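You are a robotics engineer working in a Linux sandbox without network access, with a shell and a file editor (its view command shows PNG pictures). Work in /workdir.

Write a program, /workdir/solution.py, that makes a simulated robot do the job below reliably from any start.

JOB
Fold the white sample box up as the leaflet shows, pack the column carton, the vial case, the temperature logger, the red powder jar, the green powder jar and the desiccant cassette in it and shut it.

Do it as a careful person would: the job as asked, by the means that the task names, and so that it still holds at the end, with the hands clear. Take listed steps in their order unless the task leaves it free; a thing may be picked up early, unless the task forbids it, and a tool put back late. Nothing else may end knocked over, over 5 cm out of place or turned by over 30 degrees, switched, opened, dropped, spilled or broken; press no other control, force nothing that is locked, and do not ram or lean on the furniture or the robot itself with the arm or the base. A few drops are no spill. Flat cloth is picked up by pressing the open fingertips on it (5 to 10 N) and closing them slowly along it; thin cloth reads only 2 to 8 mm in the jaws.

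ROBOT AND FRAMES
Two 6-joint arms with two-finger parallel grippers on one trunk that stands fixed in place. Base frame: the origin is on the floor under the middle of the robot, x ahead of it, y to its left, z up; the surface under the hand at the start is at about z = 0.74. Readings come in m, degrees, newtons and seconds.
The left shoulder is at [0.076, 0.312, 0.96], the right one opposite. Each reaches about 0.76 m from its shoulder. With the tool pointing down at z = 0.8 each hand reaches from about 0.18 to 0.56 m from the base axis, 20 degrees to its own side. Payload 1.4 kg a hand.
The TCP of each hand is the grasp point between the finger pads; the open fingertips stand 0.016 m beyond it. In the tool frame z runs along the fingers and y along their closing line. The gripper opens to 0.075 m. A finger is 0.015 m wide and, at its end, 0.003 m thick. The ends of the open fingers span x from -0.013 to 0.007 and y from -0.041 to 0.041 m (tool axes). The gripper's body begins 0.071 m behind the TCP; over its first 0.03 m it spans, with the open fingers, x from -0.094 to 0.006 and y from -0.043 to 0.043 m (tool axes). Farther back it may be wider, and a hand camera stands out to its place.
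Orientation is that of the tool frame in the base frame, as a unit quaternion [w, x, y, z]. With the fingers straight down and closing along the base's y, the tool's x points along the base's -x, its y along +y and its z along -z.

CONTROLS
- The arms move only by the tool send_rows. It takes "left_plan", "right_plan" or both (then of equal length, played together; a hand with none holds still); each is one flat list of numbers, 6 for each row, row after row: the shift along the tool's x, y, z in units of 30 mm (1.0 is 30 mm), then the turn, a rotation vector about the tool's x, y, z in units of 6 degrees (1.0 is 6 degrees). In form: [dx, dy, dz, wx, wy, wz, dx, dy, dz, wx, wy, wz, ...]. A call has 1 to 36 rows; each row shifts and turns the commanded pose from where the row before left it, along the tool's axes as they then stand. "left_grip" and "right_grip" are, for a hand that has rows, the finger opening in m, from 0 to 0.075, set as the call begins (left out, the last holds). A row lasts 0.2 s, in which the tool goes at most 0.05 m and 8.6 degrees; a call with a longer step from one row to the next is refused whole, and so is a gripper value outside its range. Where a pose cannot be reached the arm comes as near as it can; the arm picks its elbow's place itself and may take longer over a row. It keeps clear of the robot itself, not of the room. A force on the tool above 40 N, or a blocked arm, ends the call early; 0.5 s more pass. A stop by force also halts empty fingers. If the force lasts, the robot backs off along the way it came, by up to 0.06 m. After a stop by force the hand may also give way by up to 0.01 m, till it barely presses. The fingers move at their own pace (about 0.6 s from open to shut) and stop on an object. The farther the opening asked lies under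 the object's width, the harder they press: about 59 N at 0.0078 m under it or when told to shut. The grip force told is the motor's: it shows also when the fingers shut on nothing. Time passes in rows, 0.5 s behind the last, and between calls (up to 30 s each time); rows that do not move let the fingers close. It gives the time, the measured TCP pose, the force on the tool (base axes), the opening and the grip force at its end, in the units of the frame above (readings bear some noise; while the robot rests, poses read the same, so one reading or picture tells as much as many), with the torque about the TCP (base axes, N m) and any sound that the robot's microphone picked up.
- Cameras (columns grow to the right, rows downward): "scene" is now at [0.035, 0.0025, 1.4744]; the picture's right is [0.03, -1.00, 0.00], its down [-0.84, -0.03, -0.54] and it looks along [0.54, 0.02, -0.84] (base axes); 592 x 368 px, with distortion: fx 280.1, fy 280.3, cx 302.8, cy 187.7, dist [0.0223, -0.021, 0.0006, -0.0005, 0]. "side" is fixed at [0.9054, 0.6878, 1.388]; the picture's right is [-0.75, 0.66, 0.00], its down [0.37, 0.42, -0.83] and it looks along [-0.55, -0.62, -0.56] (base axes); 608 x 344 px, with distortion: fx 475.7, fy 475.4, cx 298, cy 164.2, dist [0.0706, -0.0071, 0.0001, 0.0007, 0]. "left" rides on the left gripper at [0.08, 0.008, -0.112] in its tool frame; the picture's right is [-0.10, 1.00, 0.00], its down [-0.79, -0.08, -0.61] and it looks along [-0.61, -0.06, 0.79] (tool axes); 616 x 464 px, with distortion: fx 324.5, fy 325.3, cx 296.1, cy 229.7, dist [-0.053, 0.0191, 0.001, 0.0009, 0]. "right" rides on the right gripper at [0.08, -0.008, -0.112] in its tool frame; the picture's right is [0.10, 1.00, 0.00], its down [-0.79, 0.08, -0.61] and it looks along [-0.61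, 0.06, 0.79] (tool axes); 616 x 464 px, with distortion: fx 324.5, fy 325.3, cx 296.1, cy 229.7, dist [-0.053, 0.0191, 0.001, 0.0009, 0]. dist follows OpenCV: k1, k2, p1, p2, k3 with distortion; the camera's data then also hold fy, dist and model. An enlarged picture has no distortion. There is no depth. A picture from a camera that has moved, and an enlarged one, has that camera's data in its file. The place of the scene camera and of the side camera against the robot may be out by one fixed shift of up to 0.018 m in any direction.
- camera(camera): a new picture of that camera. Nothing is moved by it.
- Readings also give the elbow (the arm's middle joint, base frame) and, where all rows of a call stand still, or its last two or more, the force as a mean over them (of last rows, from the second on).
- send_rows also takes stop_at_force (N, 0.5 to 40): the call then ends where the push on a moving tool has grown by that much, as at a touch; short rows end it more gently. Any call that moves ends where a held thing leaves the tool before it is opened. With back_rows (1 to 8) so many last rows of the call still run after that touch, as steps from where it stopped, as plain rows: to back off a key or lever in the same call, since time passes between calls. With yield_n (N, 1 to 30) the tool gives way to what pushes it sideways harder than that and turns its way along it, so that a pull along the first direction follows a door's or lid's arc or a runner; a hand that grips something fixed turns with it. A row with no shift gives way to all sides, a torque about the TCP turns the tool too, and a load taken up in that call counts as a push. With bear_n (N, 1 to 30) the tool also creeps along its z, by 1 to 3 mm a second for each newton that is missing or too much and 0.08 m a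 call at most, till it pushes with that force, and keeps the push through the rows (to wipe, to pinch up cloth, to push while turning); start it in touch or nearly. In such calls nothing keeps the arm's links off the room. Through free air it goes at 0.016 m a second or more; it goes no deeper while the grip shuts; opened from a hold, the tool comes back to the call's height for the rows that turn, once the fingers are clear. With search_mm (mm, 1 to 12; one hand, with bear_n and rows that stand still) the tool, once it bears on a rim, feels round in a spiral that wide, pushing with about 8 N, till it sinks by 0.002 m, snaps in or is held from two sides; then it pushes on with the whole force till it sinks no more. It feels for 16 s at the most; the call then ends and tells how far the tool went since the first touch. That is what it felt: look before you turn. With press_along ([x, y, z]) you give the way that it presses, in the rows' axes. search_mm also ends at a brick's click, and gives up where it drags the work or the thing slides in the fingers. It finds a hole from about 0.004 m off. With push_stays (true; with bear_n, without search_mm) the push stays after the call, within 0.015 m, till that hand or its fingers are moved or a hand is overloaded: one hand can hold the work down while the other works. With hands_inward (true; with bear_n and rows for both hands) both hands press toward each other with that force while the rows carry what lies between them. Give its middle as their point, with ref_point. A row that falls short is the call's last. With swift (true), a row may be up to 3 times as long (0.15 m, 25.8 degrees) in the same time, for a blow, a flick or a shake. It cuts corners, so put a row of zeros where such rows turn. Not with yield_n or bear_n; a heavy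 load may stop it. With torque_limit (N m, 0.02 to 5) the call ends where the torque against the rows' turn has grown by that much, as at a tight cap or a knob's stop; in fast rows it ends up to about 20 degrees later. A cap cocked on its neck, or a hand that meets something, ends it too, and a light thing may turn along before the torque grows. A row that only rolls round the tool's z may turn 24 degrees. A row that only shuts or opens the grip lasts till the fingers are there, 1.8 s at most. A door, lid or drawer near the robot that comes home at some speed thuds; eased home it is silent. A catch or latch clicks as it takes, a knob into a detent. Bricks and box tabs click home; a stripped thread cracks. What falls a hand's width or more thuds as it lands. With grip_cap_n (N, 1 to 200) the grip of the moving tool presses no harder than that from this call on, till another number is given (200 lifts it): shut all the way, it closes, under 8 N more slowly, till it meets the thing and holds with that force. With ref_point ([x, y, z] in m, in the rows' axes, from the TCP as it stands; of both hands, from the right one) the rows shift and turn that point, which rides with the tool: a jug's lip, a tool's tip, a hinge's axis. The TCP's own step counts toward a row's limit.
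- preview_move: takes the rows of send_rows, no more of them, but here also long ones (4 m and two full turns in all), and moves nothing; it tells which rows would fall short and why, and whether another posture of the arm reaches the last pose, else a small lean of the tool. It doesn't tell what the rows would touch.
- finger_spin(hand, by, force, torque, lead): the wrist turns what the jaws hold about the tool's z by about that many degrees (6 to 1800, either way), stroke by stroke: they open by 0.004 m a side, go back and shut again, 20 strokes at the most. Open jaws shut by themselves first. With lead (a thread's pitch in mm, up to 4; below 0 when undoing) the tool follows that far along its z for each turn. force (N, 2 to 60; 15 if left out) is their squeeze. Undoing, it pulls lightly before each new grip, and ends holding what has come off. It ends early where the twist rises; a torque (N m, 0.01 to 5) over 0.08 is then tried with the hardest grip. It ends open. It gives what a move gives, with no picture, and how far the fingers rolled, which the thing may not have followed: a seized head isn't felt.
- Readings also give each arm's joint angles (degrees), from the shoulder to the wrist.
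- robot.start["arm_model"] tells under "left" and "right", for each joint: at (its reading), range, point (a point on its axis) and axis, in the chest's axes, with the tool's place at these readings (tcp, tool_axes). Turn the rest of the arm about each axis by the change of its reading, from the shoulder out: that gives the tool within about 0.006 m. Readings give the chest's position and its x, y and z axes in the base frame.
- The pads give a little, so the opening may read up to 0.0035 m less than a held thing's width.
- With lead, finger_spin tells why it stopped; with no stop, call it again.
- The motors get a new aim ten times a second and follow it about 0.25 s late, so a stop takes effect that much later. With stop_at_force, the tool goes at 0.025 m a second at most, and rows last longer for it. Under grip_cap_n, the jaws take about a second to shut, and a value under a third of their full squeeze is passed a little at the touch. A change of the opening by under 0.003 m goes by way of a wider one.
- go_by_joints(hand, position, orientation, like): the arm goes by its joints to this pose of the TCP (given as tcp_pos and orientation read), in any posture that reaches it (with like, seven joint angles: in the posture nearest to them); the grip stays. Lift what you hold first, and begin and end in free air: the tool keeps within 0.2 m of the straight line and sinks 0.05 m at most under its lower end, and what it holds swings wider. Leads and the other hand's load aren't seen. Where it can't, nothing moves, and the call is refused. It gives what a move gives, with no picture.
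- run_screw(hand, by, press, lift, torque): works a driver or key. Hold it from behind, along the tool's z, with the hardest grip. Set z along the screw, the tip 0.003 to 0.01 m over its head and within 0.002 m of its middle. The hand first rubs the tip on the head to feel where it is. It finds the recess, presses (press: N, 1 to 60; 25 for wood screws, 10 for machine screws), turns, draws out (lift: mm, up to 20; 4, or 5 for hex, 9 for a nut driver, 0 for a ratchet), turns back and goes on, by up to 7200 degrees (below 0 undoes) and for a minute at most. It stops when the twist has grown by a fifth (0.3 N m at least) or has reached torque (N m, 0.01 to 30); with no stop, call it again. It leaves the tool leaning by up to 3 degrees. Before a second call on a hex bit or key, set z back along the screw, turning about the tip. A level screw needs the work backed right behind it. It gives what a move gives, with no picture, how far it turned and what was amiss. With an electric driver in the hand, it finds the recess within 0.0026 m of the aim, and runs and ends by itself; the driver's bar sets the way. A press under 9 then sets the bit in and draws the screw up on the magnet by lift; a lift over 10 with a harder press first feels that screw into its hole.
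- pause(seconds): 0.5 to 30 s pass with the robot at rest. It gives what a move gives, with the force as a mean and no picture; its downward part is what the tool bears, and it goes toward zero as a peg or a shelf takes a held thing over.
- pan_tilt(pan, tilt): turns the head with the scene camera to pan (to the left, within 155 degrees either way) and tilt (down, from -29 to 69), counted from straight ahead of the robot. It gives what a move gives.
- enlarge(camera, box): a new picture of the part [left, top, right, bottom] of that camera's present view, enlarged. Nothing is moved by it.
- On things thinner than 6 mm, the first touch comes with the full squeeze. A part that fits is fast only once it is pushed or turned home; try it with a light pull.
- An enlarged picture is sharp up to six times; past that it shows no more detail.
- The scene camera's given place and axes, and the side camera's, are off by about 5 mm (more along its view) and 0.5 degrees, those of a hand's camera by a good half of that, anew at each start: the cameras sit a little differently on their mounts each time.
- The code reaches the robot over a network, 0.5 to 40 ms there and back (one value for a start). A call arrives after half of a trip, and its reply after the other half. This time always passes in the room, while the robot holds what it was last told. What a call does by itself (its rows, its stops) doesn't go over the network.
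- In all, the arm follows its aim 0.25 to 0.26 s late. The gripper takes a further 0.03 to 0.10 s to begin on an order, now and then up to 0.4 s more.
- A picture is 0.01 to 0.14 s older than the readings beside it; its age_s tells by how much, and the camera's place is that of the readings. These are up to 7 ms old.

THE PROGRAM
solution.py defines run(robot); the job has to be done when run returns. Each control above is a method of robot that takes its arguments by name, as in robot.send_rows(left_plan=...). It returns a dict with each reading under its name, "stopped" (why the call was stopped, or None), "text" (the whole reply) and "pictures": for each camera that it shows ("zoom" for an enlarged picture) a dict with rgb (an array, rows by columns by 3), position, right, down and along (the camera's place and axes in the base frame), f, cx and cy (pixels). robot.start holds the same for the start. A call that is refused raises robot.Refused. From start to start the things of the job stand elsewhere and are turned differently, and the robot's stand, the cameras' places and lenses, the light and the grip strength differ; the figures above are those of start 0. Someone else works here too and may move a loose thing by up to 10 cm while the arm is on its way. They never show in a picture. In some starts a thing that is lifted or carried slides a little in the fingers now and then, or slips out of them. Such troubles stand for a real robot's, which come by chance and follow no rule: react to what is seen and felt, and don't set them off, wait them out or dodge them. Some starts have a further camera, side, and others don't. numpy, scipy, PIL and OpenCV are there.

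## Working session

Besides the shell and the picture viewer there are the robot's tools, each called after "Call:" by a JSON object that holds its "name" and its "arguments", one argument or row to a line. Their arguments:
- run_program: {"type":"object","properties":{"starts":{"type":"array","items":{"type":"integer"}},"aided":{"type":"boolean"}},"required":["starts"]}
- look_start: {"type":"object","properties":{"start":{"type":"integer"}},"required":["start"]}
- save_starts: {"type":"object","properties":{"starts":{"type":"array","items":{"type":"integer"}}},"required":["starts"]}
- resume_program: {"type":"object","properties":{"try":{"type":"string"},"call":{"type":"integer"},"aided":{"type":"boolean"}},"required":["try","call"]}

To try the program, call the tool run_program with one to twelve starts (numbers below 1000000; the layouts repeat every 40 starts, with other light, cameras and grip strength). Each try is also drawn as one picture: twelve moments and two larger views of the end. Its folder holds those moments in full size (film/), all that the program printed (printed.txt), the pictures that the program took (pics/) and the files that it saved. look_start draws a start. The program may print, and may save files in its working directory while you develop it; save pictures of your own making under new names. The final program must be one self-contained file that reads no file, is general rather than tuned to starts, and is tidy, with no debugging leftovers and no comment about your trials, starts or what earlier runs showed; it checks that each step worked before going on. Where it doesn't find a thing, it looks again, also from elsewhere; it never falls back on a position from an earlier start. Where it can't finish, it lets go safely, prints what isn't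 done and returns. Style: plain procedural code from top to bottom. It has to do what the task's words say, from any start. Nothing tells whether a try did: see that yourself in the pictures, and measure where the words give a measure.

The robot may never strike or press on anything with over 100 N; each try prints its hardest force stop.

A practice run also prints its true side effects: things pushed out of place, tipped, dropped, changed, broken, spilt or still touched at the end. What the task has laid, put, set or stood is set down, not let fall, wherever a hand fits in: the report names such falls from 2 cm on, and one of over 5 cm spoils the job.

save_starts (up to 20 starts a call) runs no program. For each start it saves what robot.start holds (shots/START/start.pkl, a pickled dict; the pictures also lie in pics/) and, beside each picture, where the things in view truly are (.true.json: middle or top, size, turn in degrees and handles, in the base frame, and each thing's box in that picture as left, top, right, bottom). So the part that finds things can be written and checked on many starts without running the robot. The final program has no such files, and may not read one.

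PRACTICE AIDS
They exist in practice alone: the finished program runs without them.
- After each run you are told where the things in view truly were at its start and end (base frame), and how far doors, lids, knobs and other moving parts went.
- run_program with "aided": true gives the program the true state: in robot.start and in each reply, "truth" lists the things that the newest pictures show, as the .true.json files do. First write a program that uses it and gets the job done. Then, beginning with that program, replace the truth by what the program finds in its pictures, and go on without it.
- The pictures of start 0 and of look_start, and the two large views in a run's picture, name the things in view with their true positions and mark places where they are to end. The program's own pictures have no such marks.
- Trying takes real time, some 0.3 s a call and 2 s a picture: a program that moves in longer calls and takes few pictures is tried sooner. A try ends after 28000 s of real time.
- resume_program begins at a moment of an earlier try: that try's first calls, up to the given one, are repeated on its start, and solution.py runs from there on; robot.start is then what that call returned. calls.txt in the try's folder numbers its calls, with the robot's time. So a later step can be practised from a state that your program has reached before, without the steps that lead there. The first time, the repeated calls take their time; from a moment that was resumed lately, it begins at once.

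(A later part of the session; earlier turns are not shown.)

```bash
cd /workdir && sed -n 76,115p runs/084_start13/log.txt | cut -c1-190; sed -n 140,152p runs/084_start13/calls.txt | cut -c1-200; grep -n "force on the tool" runs/08[34]_start*/log.txt | cut -c1-110
```

```text
     stop d46 o70 r27 f1 g1 fS=60 b-9
  look #201 t363 fS=62 fFE=0 fBE=-0 (fBE=0) [ 281. -260.  -12.] 0.36 
-- far wall side -1 a62 room 13 P18
     flat 77 d54 o74 r25 f19 g0 fS=76 b-1
  #207 STOP row 2 (right hand): the force on the tool passed its limit  of 4
     stop d46 o70 r27 f1 g0 fS=59 b-10
  look #211 t380 fS=61 fFE=0 fBE=-0 (fS=58 fBE=0) [ 269. -260.  -10.] 0.38 
-- far wall side -1 a61 room 10 P18
     flat 77 d53 o74 r26 f21 g0 fS=75 b0
  #217 STOP row 4 (right hand): the force on the tool passed its limit  of 4
     stop d42 o61 r31 f0 g0 fS=61 b-14
  look #221 t397 fS=62 fFE=1 fBE=0 (fS=58 fBE=0) [ 252. -259.   -8.] 0.36 
-- far wall side -1 a62 room 7 P18
     flat 77 d55 o74 r26 f20 g0 fS=78 b-0
     flat 112 d52 o51 r30 f21 g0 fS=102 b-4
     flat 132 d51 o37 r35 f21 g0 fS=120 b-4
  #229 STOP row 4 (right hand): the force on the tool passed its limit  of 4
     stop d39 o38 r35 f3 g0 fS=79 b-26
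  look #233 t418 fS=68 fFE=2 fBE=0 (fS=64 fBE=0) [ 218. -259.   -5.] 0.32 
  make room -29 [ 344. -256.   -8.]
  shifted wall
  look #243 t437  () [ 338. -256.   -7.] 0.34 
-- far wall side -1 a64 room 21 P18
     flat 112 d53 o51 r30 f22 g0 fS=111 b-0
     flat 132 d52 o38 r36 f21 g0 fS=129 b-0
     shift d51 o38 r33 f18 g0 fS=128 b-0
     flat 172 d39 o20 r17 f18 g5 fS=139 b-7
  look #255 t464 fS=82 fFE=-0 fBE=0 (fBE=-0) [ 328. -256.   -6.] 0.36 
CHECKPOINT s2_255 t 464.3
   real 937 cpu 24
  make room -17 [ 368. -256.   -8.]
  shifted wall
  look #263 t480  () [ 368. -254.   -8.] 0.38 
  look #273 t507 nFE=86 () [ 359. -258.  -12.] 0.37 
  make room -2 [ 368. -256.   -8.]
  shifted wall
  look #282 t524  () [ 368. -254.   -8.] 0.38 
  look #292 t551 nBE=82 (nBE=85) [ 354. -246.   -5.] 0.37 
  look #302 t578 fBE=85 (fBE=86) [ 351. -246.   -6.] 0.36 
  look #312 t605 fFE=85 () [ 359. -254.   -2.] 0.38 
140 265.7 s send_rows
141 265.7 s enlarge
142 268.9 s send_rows
143 270.7 s send_rows
144 271.8 s send_rows
145 273.7 s send_rows
146 275.5 s send_rows
147 276.3 s send_rows
148 278.2 s send_rows
149 279.0 s go_by_joints
150 281.7 s send_rows
151 281.7 s enlarge
152 285.2 s send_rows
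runs/083_start1/log.txt:83:  #257 STOP row 2 (right hand): the force on the tool passed its limit  of 4
runs/083_start11/log.txt:53:  #150 STOP row 7 (right hand): the force on the tool passed its limit  of 36
runs/083_start12/log.txt:289:  #710 STOP row 8 (right hand): the force on the tool passed its limit  of 8
runs/083_start15/log.txt:29:  #93 STOP row 2 (right hand): the force on the tool passed its limit  of 4
runs/083_start15/log.txt:34:  #103 STOP row 2 (right hand): the force on the tool passed its limit  of 5
runs/083_start15/log.txt:39:  #113 STOP row 2 (right hand): the force on the tool passed its limit  of 4
runs/083_start15/log.txt:62:  #165 STOP row 1 (right hand): the force on the tool passed its limit  of 2
runs/083_start15/log.txt:122:  #338 STOP row 10 (right hand): the force on the tool passed its limit of 10
runs/083_start17/log.txt:35:  #105 STOP row 11 (right hand): the force on the tool passed its limit of 12
runs/083_start3/log.txt:57:  #153 STOP row 8 (right hand): the force on the tool passed its limit  of 8
runs/083_start3/log.txt:66:  #175 STOP row 4 (right hand): the force on the tool passed its limit  of 4
runs/083_start3/log.txt:75:  #197 STOP row 3 (right hand): the force on the tool passed its limit  of 3
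runs/083_start3/log.txt:282:  #688 STOP row 4 (right hand): the force on the tool passed its limit  of 4
runs/083_start4/log.txt:50:  #140 STOP row 6 (right hand): the force on the tool passed its limit  of 13
runs/083_start5/log.txt:45:  #126 STOP row 12 (right hand): the force on the tool passed its limit of 12
runs/083_start6/log.txt:54:  #151 STOP row 12 (right hand): the force on the tool passed its limit of 13
runs/083_start6/log.txt:261:  #635 STOP row 2 (right hand): the force on the tool passed its limit  of 4
runs/083_start6/log.txt:274:  #660 STOP row 13 (right hand): the force on the tool passed its limit of 13
runs/083_start8/log.txt:25:  #84 STOP row 3 (right hand): the force on the tool passed its limit  of 4
runs/083_start8/log.txt:30:  #94 STOP row 2 (right hand): the force on the tool passed its limit  of 4
runs/083_start8/log.txt:264:  #652 STOP row 12 (right hand): the force on the tool passed its limit of 12
runs/083_start9/log.txt:38:  #112 STOP row 7 (right hand): the force on the tool passed its limit  of 12
runs/083_start9/log.txt:48:  #136 STOP row 7 (right hand): the force on the tool passed its limit  of 10
runs/084_start0/log.txt:48:  #149 STOP row 5 (right hand): the force on the tool passed its limit  of 9
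runs/084_start0/log.txt:183:  #519 STOP row 10 (right hand): the force on the tool passed its limit of 10
runs/084_start10/log.txt:40:  #126 STOP row 9 (right hand): the force on the tool passed its limit  of 9
runs/084_start13/log.txt:50:  #147 STOP row 2 (right hand): the force on the tool passed its limit  of 5
runs/084_start13/log.txt:55:  #157 STOP row 2 (right hand): the force on the tool passed its limit  of 4
runs/084_start13/log.txt:60:  #167 STOP row 2 (right hand): the force on the tool passed its limit  of 4
runs/084_start13/log.txt:65:  #177 STOP row 1 (right hand): the force on the tool passed its limit  of 4
runs/084_start13/log.txt:70:  #187 STOP row 2 (right hand): the force on the tool passed its limit  of 4
runs/084_start13/log.txt:75:  #197 STOP row 2 (right hand): the force on the tool passed its limit  of 4
runs/084_start13/log.txt:80:  #207 STOP row 2 (right hand): the force on the tool passed its limit  of 4
runs/084_start13/log.txt:85:  #217 STOP row 4 (right hand): the force on the tool passed its limit  of 4
runs/084_start13/log.txt:92:  #229 STOP row 4 (right hand): the force on the tool passed its limit  of 4
runs/084_start14/log.txt:16:  #62 STOP row 8 (right hand): the force on the tool passed its limit  of 8
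runs/084_start14/log.txt:48:  #136 STOP row 6 (right hand): the force on the tool passed its limit  of 12
runs/084_start14/log.txt:53:  #147 STOP row 7 (right hand): the force on the tool passed its limit  of 11
runs/084_start14/log.txt:222:  #570 STOP row 2 (right hand): the force on the tool passed its limit  of 4
runs/084_start15/log.txt:20:  #77 STOP row 5 (right hand): the force on the tool passed its limit  of 5
runs/084_start16/log.txt:15:  #64 STOP row 4 (right hand): the force on the tool passed its limit  of 5
runs/084_start16/log.txt:21:  #76 STOP row 4 (right hand): the force on the tool passed its limit  of 4
runs/084_start16/log.txt:49:  #137 STOP row 9 (right hand): the force on the tool passed its limit  of 9
runs/084_start18/log.txt:41:  #127 STOP row 10 (right hand): the force on the tool passed its limit of 10
runs/084_start18/log.txt:184:  #492 STOP row 10 (right hand): the force on the tool passed its limit of 10
runs/084_start19/log.txt:160:  #437 STOP row 6 (right hand): the force on the tool passed its limit  of 7
runs/084_start4/log.txt:72:  #205 STOP row 5 (right hand): the force on the tool passed its limit  of 7
```

```bash
cd /workdir && cat src/e_box.py src/f_look.py src/f_table.py
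```

```text
# ---------------------------------------------------------------- the box as hinged panels

SIDES = {'near': -1, 'far': 1}
SIDE_WALLS = 'near wall', 'far wall'


def both_halves(half):
    return half + [(-x, y) for x, y in half[::-1]]


def panel_table():
    """For each panel: its parent, a point of its crease, the way outward from it, and its outline in the flat blank."""
    panels = {'bottom': (None, (0, 0), (0, 1), both_halves([(101.5, -86.6), (101.5, 86.6)])),
              'front wall': ('bottom', (0, 86.6), (0, 1), both_halves([(103, 86.6), (103, 134.6)])),
              'wall top': ('front wall', (0, 134.6), (0, 1), both_halves([(103, 134.6), (99.1, 141.4)])),
              'inner wall': ('wall top', (0, 141.4), (0, 1),
                             both_halves([(99.1, 141.4), (96.2, 186.7), (73, 186.7), (72, 189.7), (40, 189.7), (39, 186.7)])),
              'back wall': ('bottom', (0, -86.6), (0, -1), both_halves([(103, -86.6), (103, -135.1)])),
              'lid': ('back wall', (0, -135.1), (0, -1), both_halves([(98.2, -135.1), (98.2, -297.4)])),
              'lid flap': ('lid', (0, -297.4), (0, -1), both_halves([(92.1, -297.4), (92.1, -302.2), (80.8, -340.4)]))}
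    for side, s in SIDES.items():
        for name, parent, crease, out, outline in (
                ('wall', 'bottom', (101.5, 0), (1, 0), [(101.5, -83.1), (150, -83.1), (150, 83.1), (101.5, 83.1)]),
                ('front ear', side + ' wall', (126.5, 83.1), (0, 1), [(105, 83.1), (148.1, 83.1), (148.1, 122.1), (138.1, 142.2), (105, 142.2)]),
                ('back ear', side + ' wall', (126.5, -83.1), (0, -1), [(105, -83.1), (148.1, -83.1), (148.1, -121), (138, -140.9), (105, -140.9)]),
                ('wing', 'lid', (98.2, -232), (1, 0), [(98.2, -143), (109.2, -146.1), (125, -163.2), (137.4, -186.6), (137.4, -278.3), (98.2, -293.8)])):
            panels[side + ' ' + name] = parent, (s * crease[0], crease[1]), (s * out[0], out[1]), [(s * x, y) for x, y in outline]
    return {name: (parent, vec(*crease, CARD / 2), vec(*out, 0), np.array([(x, y, CARD / 2) for x, y in outline]))
            for name, (parent, crease, out, outline) in panels.items()}


PANELS = panel_table()


def panel_pose(name, place=None, angles=None):
    """The pose that takes a panel's points in the flat blank to where they are now."""
    parent, crease, out, _ = PANELS[name]
    if parent is None:
        return box_pose(state['place'] if place is None else place)
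    R = turn(np.cross(out, Z) * (state['angles'] if angles is None else angles)[name])
    return compose(panel_pose(parent, place, angles), (crease - R @ crease, R))


def on_box(*point):
    p, B = box_pose(state['place'])
    return p + B @ vec(*point)


def box_axes():
    return box_pose(state['place'])[1]


def panel_corners(name, place=None):
    p, R = panel_pose(name, place)
    return p + PANELS[name][3] @ R.T


# ---------------------------------------------------------------- seeing the box
# The hinged model's cut edges and folds are laid over a picture; the state that meets the most of its edges is the true one.

NAMES = list(PANELS)
PARENTS = np.array([NAMES.index(PANELS[name][0] or name) for name in NAMES])
STEP, DARKER, FLUTES = range(3)     # an edge shows as a step either way, as a step into the dark, or as the brown line of the cut board
BOUNDS = np.array([(outline.min(0), outline.max(0)) for *_, outline in PANELS.values()])


def edge_table():
    """Points along the panels' borders: the panel's number, the point, the outward normal, and whether it lies on the panel's crease."""
    rows = []
    for index, (name, (parent, crease, out, outline)) in enumerate(PANELS.items()):
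        children = [child for child in PANELS.values() if child[0] == name]
        for a, b in zip(outline, np.roll(outline, -1, 0)):
            normal = unit(np.cross(b - a, Z))
            normal *= np.sign(normal @ (a - outline.mean(0)))
            count = int(norm(b - a) / 4.5)
            for point in (a + (b - a) * (i + 0.5) / count for i in range(count)):
                if parent and not any(abs((point - child[1]) @ child[2]) < 0.1 for child in children):
                    rows.append((index, point, normal, abs((point - crease) @ out) < 0.1))
    return [np.array(column) for column in zip(*rows)]


EDGES = edge_table()


def moved_by(names):
    """The numbers of the panels that move with some creases."""
    moved = set()
    for index, name in enumerate(NAMES):
        if name in names or PARENTS[index] in moved:
            moved.add(index)
    return sorted(moved)


def box_edges(view, place, angles, unknown=()):
    """The edges that a camera sees: points, the way across each in the picture, weights, and how each shows."""
    poses = [panel_pose(name, place, angles) for name in NAMES]
    origins, turns = np.array([pose[0] for pose in poses]), np.array([pose[1] for pose in poses])
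    index, points, normals, fold = EDGES
    camera = view['pose'][0]
    R = turns[index]
    points, normals, faces = origins[index] + np.einsum('nij,nj->ni', R, points), np.einsum('nij,nj->ni', R, normals), R[:, :, 2]
    eye = camera - points
    eye /= np.linalg.norm(eye, axis=1)[:, None]
    others = turns[PARENTS[index], :, 2]
    facing, open_cut = np.sum(faces * eye, 1), ~fold & (np.sum(normals * eye, 1) > 0.3)
    convex = np.minimum(facing, np.sum(others * eye, 1)) < 0
    front = faces * np.sign(facing)[:, None]
    aside = np.where(fold[:, None], (faces + others) * np.where(convex, -0.9, 1.3)[:, None], front * CARD / 2)
    weights = np.where(fold, (np.sum(faces * others, 1) < 0.85) * np.where(convex, 0.7, 0.3), 1) * ~np.isin(index, unknown)
    # Take out what the other panels or the robot's plate hide.
    local, lens = (points - origins[:, None]) @ turns, np.einsum('ki,kij->kj', camera - origins, turns)[:, None]
    part = (CARD / 2 - local[..., 2]) / (lens[..., 2] - local[..., 2])
    hit = (local + part[..., None] * (lens - local))[..., :2]
    hides = (part * norm(camera - points[0]) > 4.5) & (part < 1) & np.all((hit > BOUNDS[:, None, 0, :2]) & (hit < BOUNDS[:, None, 1, :2]), -1)
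    hides[list(unknown)] = hides[index, np.arange(len(index))] = False
    pixels = project(view, points)
    seen = (weights > 0) & ~hides.any(0) & (points[:, 0] + eye[:, 0] * (PLATE[1][2] - points[:, 2]) / eye[:, 2] > PLATE[1][0])
    seen &= np.all((pixels > 0) & (pixels < view['rgb'].shape[1::-1]), 1)
    along = project(view, points + np.cross(normals, faces)) - pixels
    length = np.linalg.norm(along, axis=1) + 1e-9
    across = along[:, ::-1] * vec(1, -1) / length[:, None]
    across *= np.sign(np.sum(across * (project(view, points + normals - front) - pixels), 1))[:, None]
    weights = weights * length / length.max()
    cut, apart = seen & open_cut, np.interp(np.abs(facing), (0.03, 0.12), (0.5, 1))
    groups = ((seen, points + aside, weights * apart, np.where(open_cut & (np.abs(facing) > 0.15), DARKER, STEP)),
              (cut, points - aside, weights * apart * 0.6, np.full(len(cut), STEP)), (cut, points, weights, np.full(len(cut), FLUTES)))
    return [np.concatenate(column) for column in zip(*[(at[use], across[use], weight[use], kind[use]) for use, at, weight, kind in groups])]


def slopes(view, blur):
    """The picture's contrast per pixel, to the right and downward, and its thin brown lines."""
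    levels = cv2.GaussianBlur(np.log(view['rgb'] @ vec(0.1, 0.4, 0.5) + 25).astype(np.float32), (0, 0), blur)
    blue = cv2.GaussianBlur(np.log(view['rgb'][..., 2] + np.float32(12)), (0, 0), 0.7)
    lines = cv2.GaussianBlur(cv2.morphologyEx(blue, cv2.MORPH_BLACKHAT, np.ones((7, 7))), (0, 0), blur)
    slope = np.stack([*np.gradient(levels)[::-1], np.maximum(lines - 0.03, 0) * 0.4], -1) * np.float32(np.hypot(blur, 0.7))
    slope[:2] = slope[-2:] = slope[:, :2] = slope[:, -2:] = 0
    clear = np.ones(levels.shape, np.uint8)
    for *middle, radius in np.vstack([arm_spheres(hand, where(hand), opening(hand)) for hand in HANDS]):
        depth = max((middle - view['pose'][0]) @ view['pose'][1][:, 2], 100)
        cv2.circle(clear, project(view, middle).astype(int).tolist(), int((radius + 6) * view['f'][0] / depth), 0, -1)
    return slope * clear[..., None]


def evidence(view, slope, edges, shifts=np.zeros((1, 3))):
    """How well some edges show in the picture, for each of some shifts of the box."""
    points, across, weights, kind = edges
    pixels = project(view, points + shifts[:, None]).astype(np.float32)
    found = cv2.remap(slope, pixels[..., 0], pixels[..., 1], cv2.INTER_LINEAR)
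    step = found[..., 0] * across[:, 0] + found[..., 1] * across[:, 1]
    step = np.where(kind == DARKER, -step, np.abs(step)) - 0.6 * np.abs(found[..., 0] * across[:, 1] - found[..., 1] * across[:, 0])
    step = np.where(kind == FLUTES, found[..., 2], np.maximum(step, 0))
    return (step / (step + 0.07) - 0.22) @ weights


def match_box(view, place, names, reach, twist):
    """The place of the box, up to `reach` mm and `twist` degrees from a guess, going by the panels whose angles are known."""
    slope = slopes(view, 2)
    grid = np.array([(x, y, 0) for x in range(-reach, reach + 1, 4) for y in range(-reach, reach + 1, 4)], float)
    best = (-np.inf, place)
    for angle in np.arange(-twist, twist + 0.1, 1.5):
        edges = [column[::2] for column in box_edges(view, place + Z * angle, state['angles'], moved_by(names))]
        scores = evidence(view, slope, edges, grid)
        if scores.max() > best[0]:
            best = scores.max(), place + Z * angle + grid[np.argmax(scores)]
    return best[1]


def climb(worth, start, steps):
    """Improve some numbers one at a time, in ever smaller steps."""
    best, value = np.array(start, float), worth(start)
    for step in np.concatenate([np.diag(steps) * scale for scale in (1, 1, 0.5, 0.5, 0.25)]):
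        for way in (1, -1):
            while (better := worth(best + step * way)) > value:
                best, value = best + step * way, better
    return best, value


HEM = 'front wall', 'wall top', 'inner wall'
LID = 'back wall', 'lid'


def likely_angles(names):
    """The states that some creases may be in."""
    if names == HEM:
        return [(89, 85, 94)] + [(front, top, both - top) for front in range(0, 92, 4) for top in (3, 28) for both in range(40, 130, 5)]
    if names == LID:
        most = 25 if state['angles']['back wall'] < 28 else 72
        return [(back, lid) for back in range(0, 86, 5) for lid in np.arange(-6, most, 1.5)]
    if names[:2] == LID:
        flap = min(state['angles']['lid flap'], 80)
        return [(back, lid, 90 if back + lid > 168 else flap) for back in range(45, 95, 5) for lid in np.arange(40, 97, 1.5)]
    if len(names) == 3:
        return [(wall, ear, ear) for wall in range(-4, 103, 2) for ear in ((0, -10, -20, -30, -42) if wall > 72 else (0,))]
    return [(angle,) for angle in range(-46 if names[0].endswith(' ear') else -10, 112, 2)]


def fit_box(view, place, names):
    """The box's place and the named creases' angles that fit a picture best, and the share of the edges that were found."""
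    walls = [side + ' wall' for side in SIDES if side + ' wall' not in names and state['angles'][side + ' wall'] > 60]

    def angles(numbers):
        return {**state['angles'], **dict(zip(list(names) + walls, numbers[3:]))}

    def worth(numbers, slope, unknown=()):
        return evidence(view, slope, box_edges(view, numbers[:3], angles(numbers), unknown))[0]

    sharp, soft = slopes(view, 0.8), slopes(view, 1.5)
    place, _ = climb(lambda numbers: worth(numbers, sharp, moved_by(names)), place, (2, 2, 0.6))
    options = sorted(likely_angles(names), key=lambda option: -worth(vec(*place, *option), soft)) if names else [()]
    starts = []
    for option in options[:40]:
        if len(starts) < 3 and all(norm(np.subtract(option, other)) > 7 for other in starts):
            starts.append(option)
    fits = [climb(lambda numbers: worth(numbers, sharp), vec(*place, *option), (1, 1, 0.3) + (2,) * len(names)) for option in starts]
    numbers = vec(*max(fits, key=lambda fit: fit[1])[0], *(state['angles'][wall] for wall in walls))
    numbers, value = climb(lambda numbers: worth(numbers, sharp), numbers, (1, 1, 0.3) + (1,) * len(names) + (3,) * len(walls))
    return numbers[:3], angles(numbers), value / box_edges(view, numbers[:3], angles(numbers))[2].sum()


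def box_view(place, reach, names=()):
    """An enlarged picture of the box and of `reach` mm round it."""
    corners = np.vstack([panel_corners(name, place) for name in PANELS])
    if 'lid' in names:
        corners = np.vstack([corners] + [on_box(x, y, z) for x in (-100, 100) for y, z in ((-260, 170), (-90, 215), (90, 60))])
    return scene_view(np.vstack([corners + vec(x, y, 15) for x in (-reach, reach) for y in (-reach, reach)]))


def look(*names, expected=None):
    """Clear the view and measure the box's place and the angles of the named creases."""
    park(*HANDS)
    place = state['place'] if expected is None else expected
    fits = []
    for reach, twist in ((32, 6), (140, 36)):
        view = box_view(place, reach, names)
        fits.append(fit_box(view, match_box(view, place, names, reach, twist), names))
        if fits[0][2] > 0.8 * state['share']:
            break
    found, angles, share = max(fits, key=lambda fit: fit[2])
    if share < 0.06:
        raise Trouble('the box was lost from view')
    if norm((found - fits[0][0]) * vec(1, 1, 3)) > 6:
        state.update(place=found, share=0)
        return look(*names)
    found, angles, share = fits[0]
    state.update(place=found, angles=angles, share=share)


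def glance(*names):
    """Measure the box's place past the hands, leaving out the panels that the named creases move."""
    view = box_view(state['place'], 20)
    sharp = slopes(view, 0.8)
    rough = match_box(view, state['place'], names, 20, 4.5)
    state['place'], _ = climb(lambda place: evidence(view, sharp, box_edges(view, place, state['angles'], moved_by(names)))[0], rough, (2, 2, 0.6))


# ---------------------------------------------------------------- the free part of the table

MAP_CORNER, MAP_SHAPE, MAP_STEP = vec(60, -760), (190, 290), 4


def map_points():
    rows, columns = np.mgrid[:MAP_SHAPE[0], :MAP_SHAPE[1]]
    return np.stack([MAP_CORNER[0] + rows * MAP_STEP, MAP_CORNER[1] + columns * MAP_STEP, np.full(MAP_SHAPE, TABLE)], -1)


def behind_robot(view, points):
    """Which points the robot hides from a camera."""
    eye = view['pose'][0]
    rays = points - eye
    rays = rays / np.linalg.norm(rays, axis=-1, keepdims=True)
    hidden = (eye + rays * (PLATE[1][2] - eye[2]) / rays[..., 2:])[..., 0] < PLATE[1][0]
    for hand in HANDS:
        shoulder, elbow = chain(hand, inverse(hand, where(hand))[0])[1][1:3]
        for *middle, radius in list(arm_spheres(hand, where(hand), 75)) + [(*shoulder, 60), (*elbow, 55)]:
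            hidden |= np.linalg.norm(np.cross(middle - eye, rays), axis=-1) < radius + 12
    return hidden


def map_table(view):
    """Note the table's near edge, and how far each spot is from anything but the box."""
    flat, seen = overhead(view, cv2.GaussianBlur(view['rgb'].astype(np.float32), (0, 0), 0.8), MAP_CORNER, MAP_SHAPE, MAP_STEP, TABLE)
    seen &= ~behind_robot(view, map_points())
    card = np.zeros(MAP_SHAPE, np.uint8)
    for name in PANELS:
        cv2.fillPoly(card, [np.round((panel_corners(name)[:, :2] - MAP_CORNER) / MAP_STEP)[:, ::-1].astype(np.int32)], 1)
    apart = cv2.distanceTransform(1 - card, cv2.DIST_L2, 3) * MAP_STEP
    levels = np.log(flat + 5)
    change = levels - np.median(levels[seen & (apart > 12) & (apart < 40)], axis=0)
    light, tint = change.mean(-1), np.ptp(change, axis=-1)
    first_seen = np.argmax(seen.any(1))
    seen &= apart > 14
    band = np.abs(map_points()[0, :, 1] - state['place'][1] + 100) < 250
    off = (seen & ((light < -0.45) | (tint > 0.1)))[:, band].sum(1) > 0.6 * np.maximum(seen[:, band].sum(1), 10)
    off[int((state['place'][0] - 100 - MAP_CORNER[0]) / MAP_STEP):] = False
    last = np.flatnonzero(off).max(initial=first_seen - 3)
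    sharp = cv2.morphologyEx(light, cv2.MORPH_GRADIENT, np.ones((3, 3))) > 0.17
    other = (seen & (sharp | (tint > 0.12) | (light > 0.42))).astype(np.uint8)
    other[:last + 6] = 0
    _, labels, sizes, _ = cv2.connectedComponentsWithStats(other)
    other &= sizes[labels, cv2.CC_STAT_AREA] > 25
    state['table edge'] = MAP_CORNER[0] + (last + 1) * MAP_STEP
    state['free'] = cv2.distanceTransform(1 - other, cv2.DIST_L2, 3) * MAP_STEP


def free_round(points):
    """The least distance from some points to anything else on the table."""
    cells = (np.atleast_2d(points)[:, :2] - MAP_CORNER) / MAP_STEP
    return map_coordinates(state['free'], cells.T, order=1, mode='constant').min()
```

```bash
cd /workdir && cat src/g_things.py src/l_pack.py; cat brief.py; cat mock.py
```

```text
# ---------------------------------------------------------------- the things to pack
# For each: its length, width and height, its place on the box's bottom (where it lies along y), and its hue in degrees.

GOODS = {'column carton': ((115, 28, 20), (67, -8), 217), 'vial case': ((66, 42, 20), (15, -41), 26),
         'temperature logger': ((58, 24, 17), (20, 31), 52), 'red powder jar': ((36, 36, 21), (-44, -52), 0),
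         'green powder jar': ((36, 36, 21), (-60, -7), 135), 'desiccant cassette': ((50, 34, 18), (-22, 34), 272)}


def thing_corners(found, inset=0):
    """Points round a thing's coloured part, `inset` mm inside it; of a jar, that part is its cap."""
    length, width, height = found['size']
    if length == width:
        corners = [((width / 2 - inset) * cos(a), (width / 2 - inset) * sin(a), z) for a in range(0, 360, 20) for z in (height - 9 + inset, height - inset)]
    else:
        corners = [(x * (length / 2 - inset), y * (width / 2 - inset), z) for x in (-1, 1) for y in (-1, 1) for z in (inset, height - inset)]
    return found['foot'] + np.array(corners) @ turn(Z * found['heading']).T


def coloured_patches(view, hue, scale, strict, gap):
    """The outlines of the patches of some hue, bridging lettering of up to `gap` mm; `scale` is the picture's pixels per mm."""
    smooth = cv2.GaussianBlur(view['rgb'].astype(np.float32) + 4, (0, 0), 0.7)
    pale = smooth[(np.ptp(smooth, axis=-1) < 0.33 * smooth.max(-1)) & (smooth.max(-1) > 90)]
    white = np.median(pale / pale.mean(-1, keepdims=True), 0) if len(pale) else 1
    hues, saturation, value = cv2.split(cv2.cvtColor((smooth / white / 255).astype(np.float32), cv2.COLOR_RGB2HSV))
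    off = np.abs((hues - hue + 180) % 360 - 180)
    mask = (off < (13 if hue < 90 else 27)) & (saturation > (0.5 if 10 < hue < 90 else 0.33) * strict) & (value > 0.1)

    def disc(size):
        return cv2.getStructuringElement(cv2.MORPH_ELLIPSE, (int(size * scale) | 1,) * 2)

    def outlines(mask):
        return cv2.findContours(mask, cv2.RETR_EXTERNAL, cv2.CHAIN_APPROX_NONE)[0]

    mask = cv2.morphologyEx(mask.astype(np.uint8), cv2.MORPH_CLOSE, disc(gap))
    cv2.drawContours(mask, outlines(mask), -1, 1, -1)
    return [cv2.convexHull(outline)[:, 0] for outline in outlines(cv2.morphologyEx(mask, cv2.MORPH_OPEN, disc(4.5)))]


def fit_thing(view, hull, size):
    """The place of a thing of some size whose outline fits a patch best, and the misfit in mm."""
    at, axes = view['pose']
    ray = axes @ vec(*(hull.mean(0) - view['centre']) / view['f'], 1)
    depth = (TABLE + 3 + size[2] * 0.7 - at[2]) / min(ray[2], -0.1)
    ways = np.array([(cos(a), sin(a)) for a in range(0, 360, 10)])
    reach = (hull @ ways.T).max(0) + 0.5

    def thing(x):
        return dict(foot=vec(x[0], x[1], TABLE + 3), heading=x[2], size=size)

    def misses(x):
        miss = ((project(view, thing_corners(thing(x), 4)) @ ways.T).max(0) - reach) * depth / view['f'][0] + 3
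        return miss - 0.75 * miss.mean()

    fit = min((least_squares(misses, vec(*(at + ray * depth)[:2], heading), loss='soft_l1', diff_step=1e-4, max_nfev=25)
               for heading in ((-100, -40, 20) if size[0] != size[1] else (20,))), key=lambda fit: fit.cost)
    return thing(fit.x), np.sqrt(np.mean(fit.fun ** 2))


def find_thing(name, view):
    """A thing's foot, heading and size as it lies, or None if the picture doesn't show it."""
    (length, width, height), _, hue = GOODS[name]
    scale = view['f'][0] * max(-view['pose'][1][2, 2], 0.6) / (view['pose'][0][2] - TABLE - height)
    best = (3.5, None)
    for strict, gap in ((1, 4.5), (1.3, 4.5), (0.8, 9), (0.6, 9)):
        for hull in coloured_patches(view, hue, scale, strict, gap):
            if 0.2 < cv2.contourArea(hull) / (scale ** 2 * length * width) < 5:
                for size, doubt in (((length, width, height), 0), ((length, height, width), 1))[:1 + (length > width)]:
                    found, misfit = fit_thing(view, hull, size)
                    if misfit + doubt < best[0] and found['foot'][0] > state['table edge'] and norm(found['foot'] - on_box(0, 200, 0)) < 450:
                        best = misfit + doubt, dict(found, misfit=misfit)
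        if best[0] < 0.6:
            break
    return best[1]


def find_things():
    """Where each thing is: looked for from above, then in a wider picture, and then with the left hand's camera."""
    found = dict.fromkeys(GOODS)
    for attempt in range(5):
        if attempt < 2:
            wide = 120 * attempt
            view = scene_view(np.array([on_box(x, y, 0) for x in (-190 - wide, 230 + wide) for y in (-100 - wide, 470 + wide)]))
        else:
            target = on_box(*((0, 0), (-60, 280), (60, 280))[attempt - 2], 0)
            swing('left', looking_pose('left', target, turn(-Z * 30) @ turn(-Y * 20) @ DOWN, 300), rest=2)
            view = hand_view('left')
        found = {name: thing or find_thing(name, view) for name, thing in found.items()}
        if all(found.values()):
            return found
    raise Trouble('the %s was not found' % next(name for name in GOODS if not found[name]))


# ---------------------------------------------------------------- packing

PAD = vec(-3, 0, 8)


def grasp_pose(foot, heading, lean, roll, back, width):
    """The tool at a thing that stands on `foot`. `heading` is the way that the fingers' sloping edge faces, `back` the offset from the middle."""
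    R = turn(Z * heading) @ turn(X * roll) @ turn(-Y * lean) @ DOWN
    low = 2 + 10 * sin(lean) + 8 * cos(lean) + abs(sin(roll)) * (width / 2 + 3)
    return foot - turn(Z * heading) @ X * back + Z * low - R @ PAD, R


def way_in(spot, width, lean, back):
    """The poses from over the front wall down to a spot of the bottom, and the arm's margin along them."""
    def way(roll):
        put = grasp_pose(on_box(*spot, CARD), state['place'][2] - 90, lean, roll, back, width)
        return (put[0] + box_axes() @ vec(0, max(-spot[1], 0), 68), put[1]), raised(put, 28), put

    def margin(poses):
        return room('left', poses, 60, park_pose('right'))

    poses = first_fit((way(roll) for roll in (0, 6, 12)[:2 + (spot[0] > -30)]), margin, 12)
    return poses, margin(poses)


def packing_room():
    return least(way_in(spot, width, 26, 0.2 * (length - width))[1] for (length, width, _), spot, _ in GOODS.values())


def choose_grasp(found, spot):
    """A grasp (heading, lean, roll, offset) that leaves the arm room at the thing and at its spot in the box."""
    (length, width, _), foot = found['size'], found['foot']
    radial = atan2(*(foot - ARM_BASE['left'])[1::-1])
    headings = [found['heading'] + 180 * k for k in range(-2, 3)] if length > width else [-90, -60, -120, -30, 0, 30]
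    headings = [heading for heading in headings if abs(heading - radial) < 112]
    inside = {(lean, back * (length - width)): way_in(spot, width, lean, back * (length - width))[1] for back in (0, 0.2) for lean in (18, 26, 8)}
    grasps = [(heading, lean, roll * np.sign(radial - heading), back)
              for roll in (0, 6, 12, 18)[:3 + (width < 30)] for lean, back in inside for heading in headings]

    def margin(grasp):
        pose = grasp_pose(foot, *grasp, width + 20)
        return min(room('left', [pose, raised(pose, 45)], width + 25), inside[grasp[1], grasp[3]], 12) - 0.15 * abs(grasp[2])

    return first_fit(grasps, margin, 10)


def holding(found):
    return abs(opening('left') - found['size'][1] - 1) < 7


def pick_up(name, found, spot, unseen):
    """Take a thing in the left hand; with `unseen`, also if that hand's camera doesn't show it. Gives the grasp, or None if it isn't held."""
    for _ in range(3):
        heading, lean, roll, back = grasp = choose_grasp(found, spot)
        length, width, _ = found['size']
        above = raised(grasp_pose(found['foot'], heading, lean, roll, back + 15 + length / 4, width + 20), 70)
        if not swing('left', above, grip=width + 24, grip_cap_n=200, rest=2):
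            return None
        seen = find_thing(name, hand_view('left'))
        if seen is None and not unseen:
            return None
        seen = seen or found
        turned = (seen['heading'] - found['heading'] + 90) % 180 - 90 if length > width else 0
        along, across, _ = turn(-Z * heading) @ (seen['foot'] - found['foot'])
        if abs(along) < 14 and abs(across) < 8 and abs(turned) < 10 and seen['size'] == found['size']:
            break
        found.update(seen)
    else:
        return None
    pose = grasp_pose(found['foot'] + turn(Z * heading) @ vec(along / 4, across / 2, 0), heading + turned / 2, lean, roll, back, width + 20)
    if arrive('left', raised(pose, 28), pose, step=15, within=1.5, tries=2) and set_grip('left', 0, rows=5, grip_cap_n=25) and holding(found):
        if glide('left', [raised(pose, 28)], step=10, rest=0) and holding(found):
            return grasp
    lift_off('left', 60, grip=width + 24, grip_cap_n=200)
    return None


def carry_in(found, spot, grasp):
    """Carry the held thing low to the box and set it down on its spot. False if it didn't get there."""
    width = found['size'][1]
    (over, near, put), _ = way_in(spot, width, grasp[1], grasp[3])
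    if (move('left', raised(aim('left'), 42), step=25) and swing('left', over) and holding(found)
            and arrive('left', near, step=15, within=2, tries=1) and holding(found)):
        arrive('left', raised(put, -0.5), step=7, within=3, tries=1)
        set_grip('left', width + 9, rows=2, grip_cap_n=200)
        glide('left', [raised(put, 2), near, raised(over, 8)], step=20, rest=0)
        return True
    if holding(found):
        set_down()
    lift_off('left', max(TABLE + 95 - where('left')[0][2], 10))
    return False


def set_down():
    """Lower whatever the left hand holds until it rests, and open the fingers."""
    regain('left')
    move('left', raised(aim('left'), TABLE + 20 - aim('left')[0][2]), step=8, stop_at_force=6)
    set_grip('left', opening('left') + 12, grip_cap_n=200)


def footprint(found):
    """The least and the greatest x and y of a thing, along the box's axes."""
    corners = ((thing_corners(found) - on_box(0, 0, 0)) @ box_axes())[:, :2]
    return corners.min(0), corners.max(0)


def free_spot(name, things):
    """A thing's own spot on the bottom or, if another thing is in the way there, the nearest free one."""
    length, width, _ = things[name]['size']
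    own, half = vec(*GOODS[name][1]), vec(width / 2 + 6, length / 2)
    taken = [footprint(found) for other, found in things.items() if other != name]
    spots = [vec(x, y) for x in np.arange(width / 2 - 78, 82 - width / 2, 4) for y in np.arange(length / 2 - 76, 64 - length / 2, 4)]
    return first_fit([own] + sorted(spots, key=lambda spot: norm(spot - own)),
                     lambda spot: min(max(*(low - spot - half), *(spot - half - high)) for low, high in taken), 1)


def packed(found, spot, slack):
    """Whether a thing lies in the box, within `slack` mm of a spot and clear of where the wings and the flap come down."""
    low, high = footprint(found)
    return norm((low + high) / 2 - spot) < slack and np.all(low > (-93, -88)) and np.all(high < (93, 71))


def pack():
    tries, slack, spots = dict.fromkeys(GOODS, 0), dict.fromkeys(GOODS, 0), {name: vec(*GOODS[name][1]) for name in GOODS}
    while True:
        look()
        things = find_things()
        name = next((name for name in GOODS if not packed(things[name], spots[name], slack[name])), None)
        if name is None:
            return
        tries[name] += 1
        if tries[name] > 7:
            raise Trouble('the %s could not be packed' % name)
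        spots[name] = free_spot(name, things)
        grasp = pick_up(name, things[name], spots[name], tries[name] > 2)
        put_down = grasp is not None and carry_in(things[name], spots[name], grasp)
        slack[name] = np.inf if tries[name] > 3 else put_down * (8 + 8 * tries[name])
import sys,re,glob
run,stage=sys.argv[1],sys.argv[2]
for d in sorted(glob.glob('runs/%s_*'%run)):
    if len(sys.argv)>3 and d.split('start')[1] not in sys.argv[3:]: continue
    t=open(d+'/log.txt').read(); parts=re.split(r'CHECKPOINT s\d_.*\n.*\n',t); k=int(stage)-1
    if k>=len(parts): continue
    out=[]
    for l in parts[k].split('\n'):
        m=re.match(r'  look #\d+ t\d+ (.*?) ?\((.*?)\) \[(.*?)\] (\S+)(.*)',l)
        if l.startswith('--'): out.append('|'+l.split()[4])
        elif m: out.append((m[1]+('(%s)'%m[2].split('=')[-1] if m[2] else '') if m[1] else '@'+','.join(x.rstrip('.') for x in m[3].split()))+(' ERR' if m[5].strip() else ''))
        elif 'STOP' in l: out.append('STOP'+('f' if 'force' in l else 'b'))
        elif l.startswith('     ') and out and re.search(r'[A-Z]=(-?\d+)',l):
            a=re.search(r'[A-Z]=(-?\d+)',l)[1]
            if out[-1].startswith('^'): out[-1]='^%d'%max(int(a),int(out[-1][1:]))
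            else: out.append('^'+a)
    print(d[9:],' '.join(out))
exec(open('off.py').read())
import sys,time,collections
def log(*a):
    if '-v' in sys.argv: print(*a)
trace=rlog=hemlog=say=checkpoint=peek=sighted=spotted=lambda *a: None
wrist_force=true_place=lambda *a: 0
class Mock:
    class Refused(Exception): pass
    def __init__(s,start): s.start=start; s.r=dict(start); s.t=0; s.calls=0
    def pose(s,h):
        w,x,y,z=s.r[h+'_orientation']; return np.array(s.r[h+'_tcp_pos'])*1000,Rotation.from_quat([x,y,z,w]).as_matrix()
    def put(s,h,p,R): s.r[h+'_tcp_pos']=list(p/1000); s.r[h+'_orientation']=list(np.roll(Rotation.from_matrix(R).as_quat(),1))
    def send_rows(s,**k):
        n=0; s.calls+=1
        for h in HANDS:
            if h+'_plan' in k:
                rows=np.reshape(k[h+'_plan'],(-1,6)); n=len(rows); assert 1<=n<=36,n
                p,R=s.cmd.get(h) or s.pose(h)
                for r in rows:
                    assert norm(r[:3])*30<=50 and norm(r[3:])*6<=8.6,(r,h)
                    p=p+R@r[:3]*30; R=R@turn(r[3:]*6)
                    m=inverse(h,(p,R))[1]
                    if m<0: s.bad[(s.stage,h,sys._getframe(3).f_code.co_name,sys._getframe(2).f_code.co_name)].append(round(m))
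                s.cmd[h]=p,R
                # the arm stays where the load holds it
                tp=to_true(h,(p,R)); q=inverse(h,tp)[0]; g=q.copy()
                for _ in range(25): g=g+0.5*(q-inverse(h,loaded(h,forward(h,g),state['push'][h]))[0])
                pose=forward(h,g); tq=np.radians(q-g)*JOINT_STIFFNESS
                s.put(h,*to_read(h,forward(h,g+JOINT_GIVE*tq*0.93)))
                if h+'_grip' in k:
                    assert 0<=k[h+'_grip']<=0.075
                    s.r[h+'_opening']=max(k[h+'_grip'],s.floor(h)/1000)
            else: assert h+'_grip' not in k
        s.t+=n*0.2+0.5; s.r.update(stopped=None,text=''); return dict(s.r)
    def floor(s,h):
        names=[f.function for f in __import__('inspect').stack(0)]
        return 52 if 'lift_flap' in names else s.held if h=='left' and 'pack' in names else 2.2
    def go_by_joints(s,**k): return dict(s.r)
def mock(st,edge):
    global look,glance,find_things,find_thing,hand_view,shift_box
    begin_off(st); r=Mock(state['robot'].start); r.cmd={}; r.bad=collections.defaultdict(list); r.stage=0; begin(r); park(*HANDS)
    T={t['name']:t for ff in glob.glob(f'shots/{st}/pics/*.true.json') for t in (lambda d:d if isinstance(d,list) else d.get('things',d))(json.load(open(ff)))}
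    b=T['white sample box']; pl=state['place']=vec(b['centre'][0]*1e3,b['centre'][1]*1e3,b['yaw']%360-180); A=state['angles']={n:0 for n in PANELS}
    state['shifts']=0; state['right end']=pl[1]-520
    P=map_points(); ty=T['vial case']['centre'][1]*1e3-42
    if edge is None:
        pic=r.start['pictures']['scene']; keep=state['reply']; state['reply']=r.start; map_table(make_view(pic,given_pose(pic))); state['reply']=keep; edge=state['table edge']
    other=(P[...,1]>ty-112)|((P[...,0]>edge+(345 if edge<200 else 395))&(P[...,1]>pl[1]-200))
    state['free']=cv2.distanceTransform(1-other.astype(np.uint8),cv2.DIST_L2,3)*4; state['table edge']=edge
    things={n:dict(foot=vec(T[n]['centre'][0]*1e3,T[n]['centre'][1]*1e3,743),heading=T[n]['yaw'],size=GOODS[n][0]) for n in GOODS}
    def look(*names,expected=None):
        park(*HANDS)
        if expected is not None: state['place']=expected+0.; log('   moved to',expected)
        if not names: return
        n=names[0]; a=A[n]
        if names==HEM:
            if a<40: A[n]=44
            else: A.update(zip(HEM,(89,85,94)))
        elif names[:2]==LID: A.update(zip(names,(42,10) if len(names)==2 else (90,90,90)))
        elif n.endswith(' ear'): A[n]=85
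        elif n in ('inner wall','lid flap'): A[n]=15 if a<13 else 30 if a<20 else 66
        else: A[n]=15 if a<13 else 28 if a<20 else 70 if a<45 else 90
    glance=lambda *a: None
    find_things=lambda: things
    def find_thing(name,view):
        if r.stage==8: return None
        f=things[name]; r.held=f['size'][1]; g=choose_grasp(f,vec(*GOODS[name][1])); P=grasp_pose(f['foot'],*g,f['size'][1]+20)
        notes.append('%s %d/%d/%d:%.0f,%.0f'%(name[:3],g[0],g[1],g[2],room('left',[P,raised(P,45)],f['size'][1]+25),way_in(vec(*GOODS[name][1]),f['size'][1],g[1],g[3])[1]))
        things[name]=dict(f,foot=on_box(*GOODS[name][1],3),heading=state['place'][2]+90); return f
    notes=[]; globals()['box_view']=lambda *a: None
    hand_view=lambda h: None
    r.held=0; out=[]
    for i,(name,step) in list(enumerate(STEPS))[1:]:
        r.stage=i+1; t0,c0=r.t,time.time(); step(); out.append('%s%s'%(state['place'].round().astype(int).tolist(),'' if i not in (3,5) else '=%.0f'%(hem_room() if i==3 else lid_room())) if i in (1,3,4,5) else '')
    print(st,'edge',edge,'tray',round(ty),*out,'shifts',state['shifts']); print('     ',' '.join(n for n in notes if min(map(float,n.split(':')[1].split(',')))<9 or '/0:' not in n))
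    for k,v in r.bad.items(): print('   beyond',k,min(v),len(v))
for st in eval(sys.argv[1]):
    try: mock(st,None)
    except Trouble as e: print(st,'TROUBLE',e,state['place'],state['table edge'])
```

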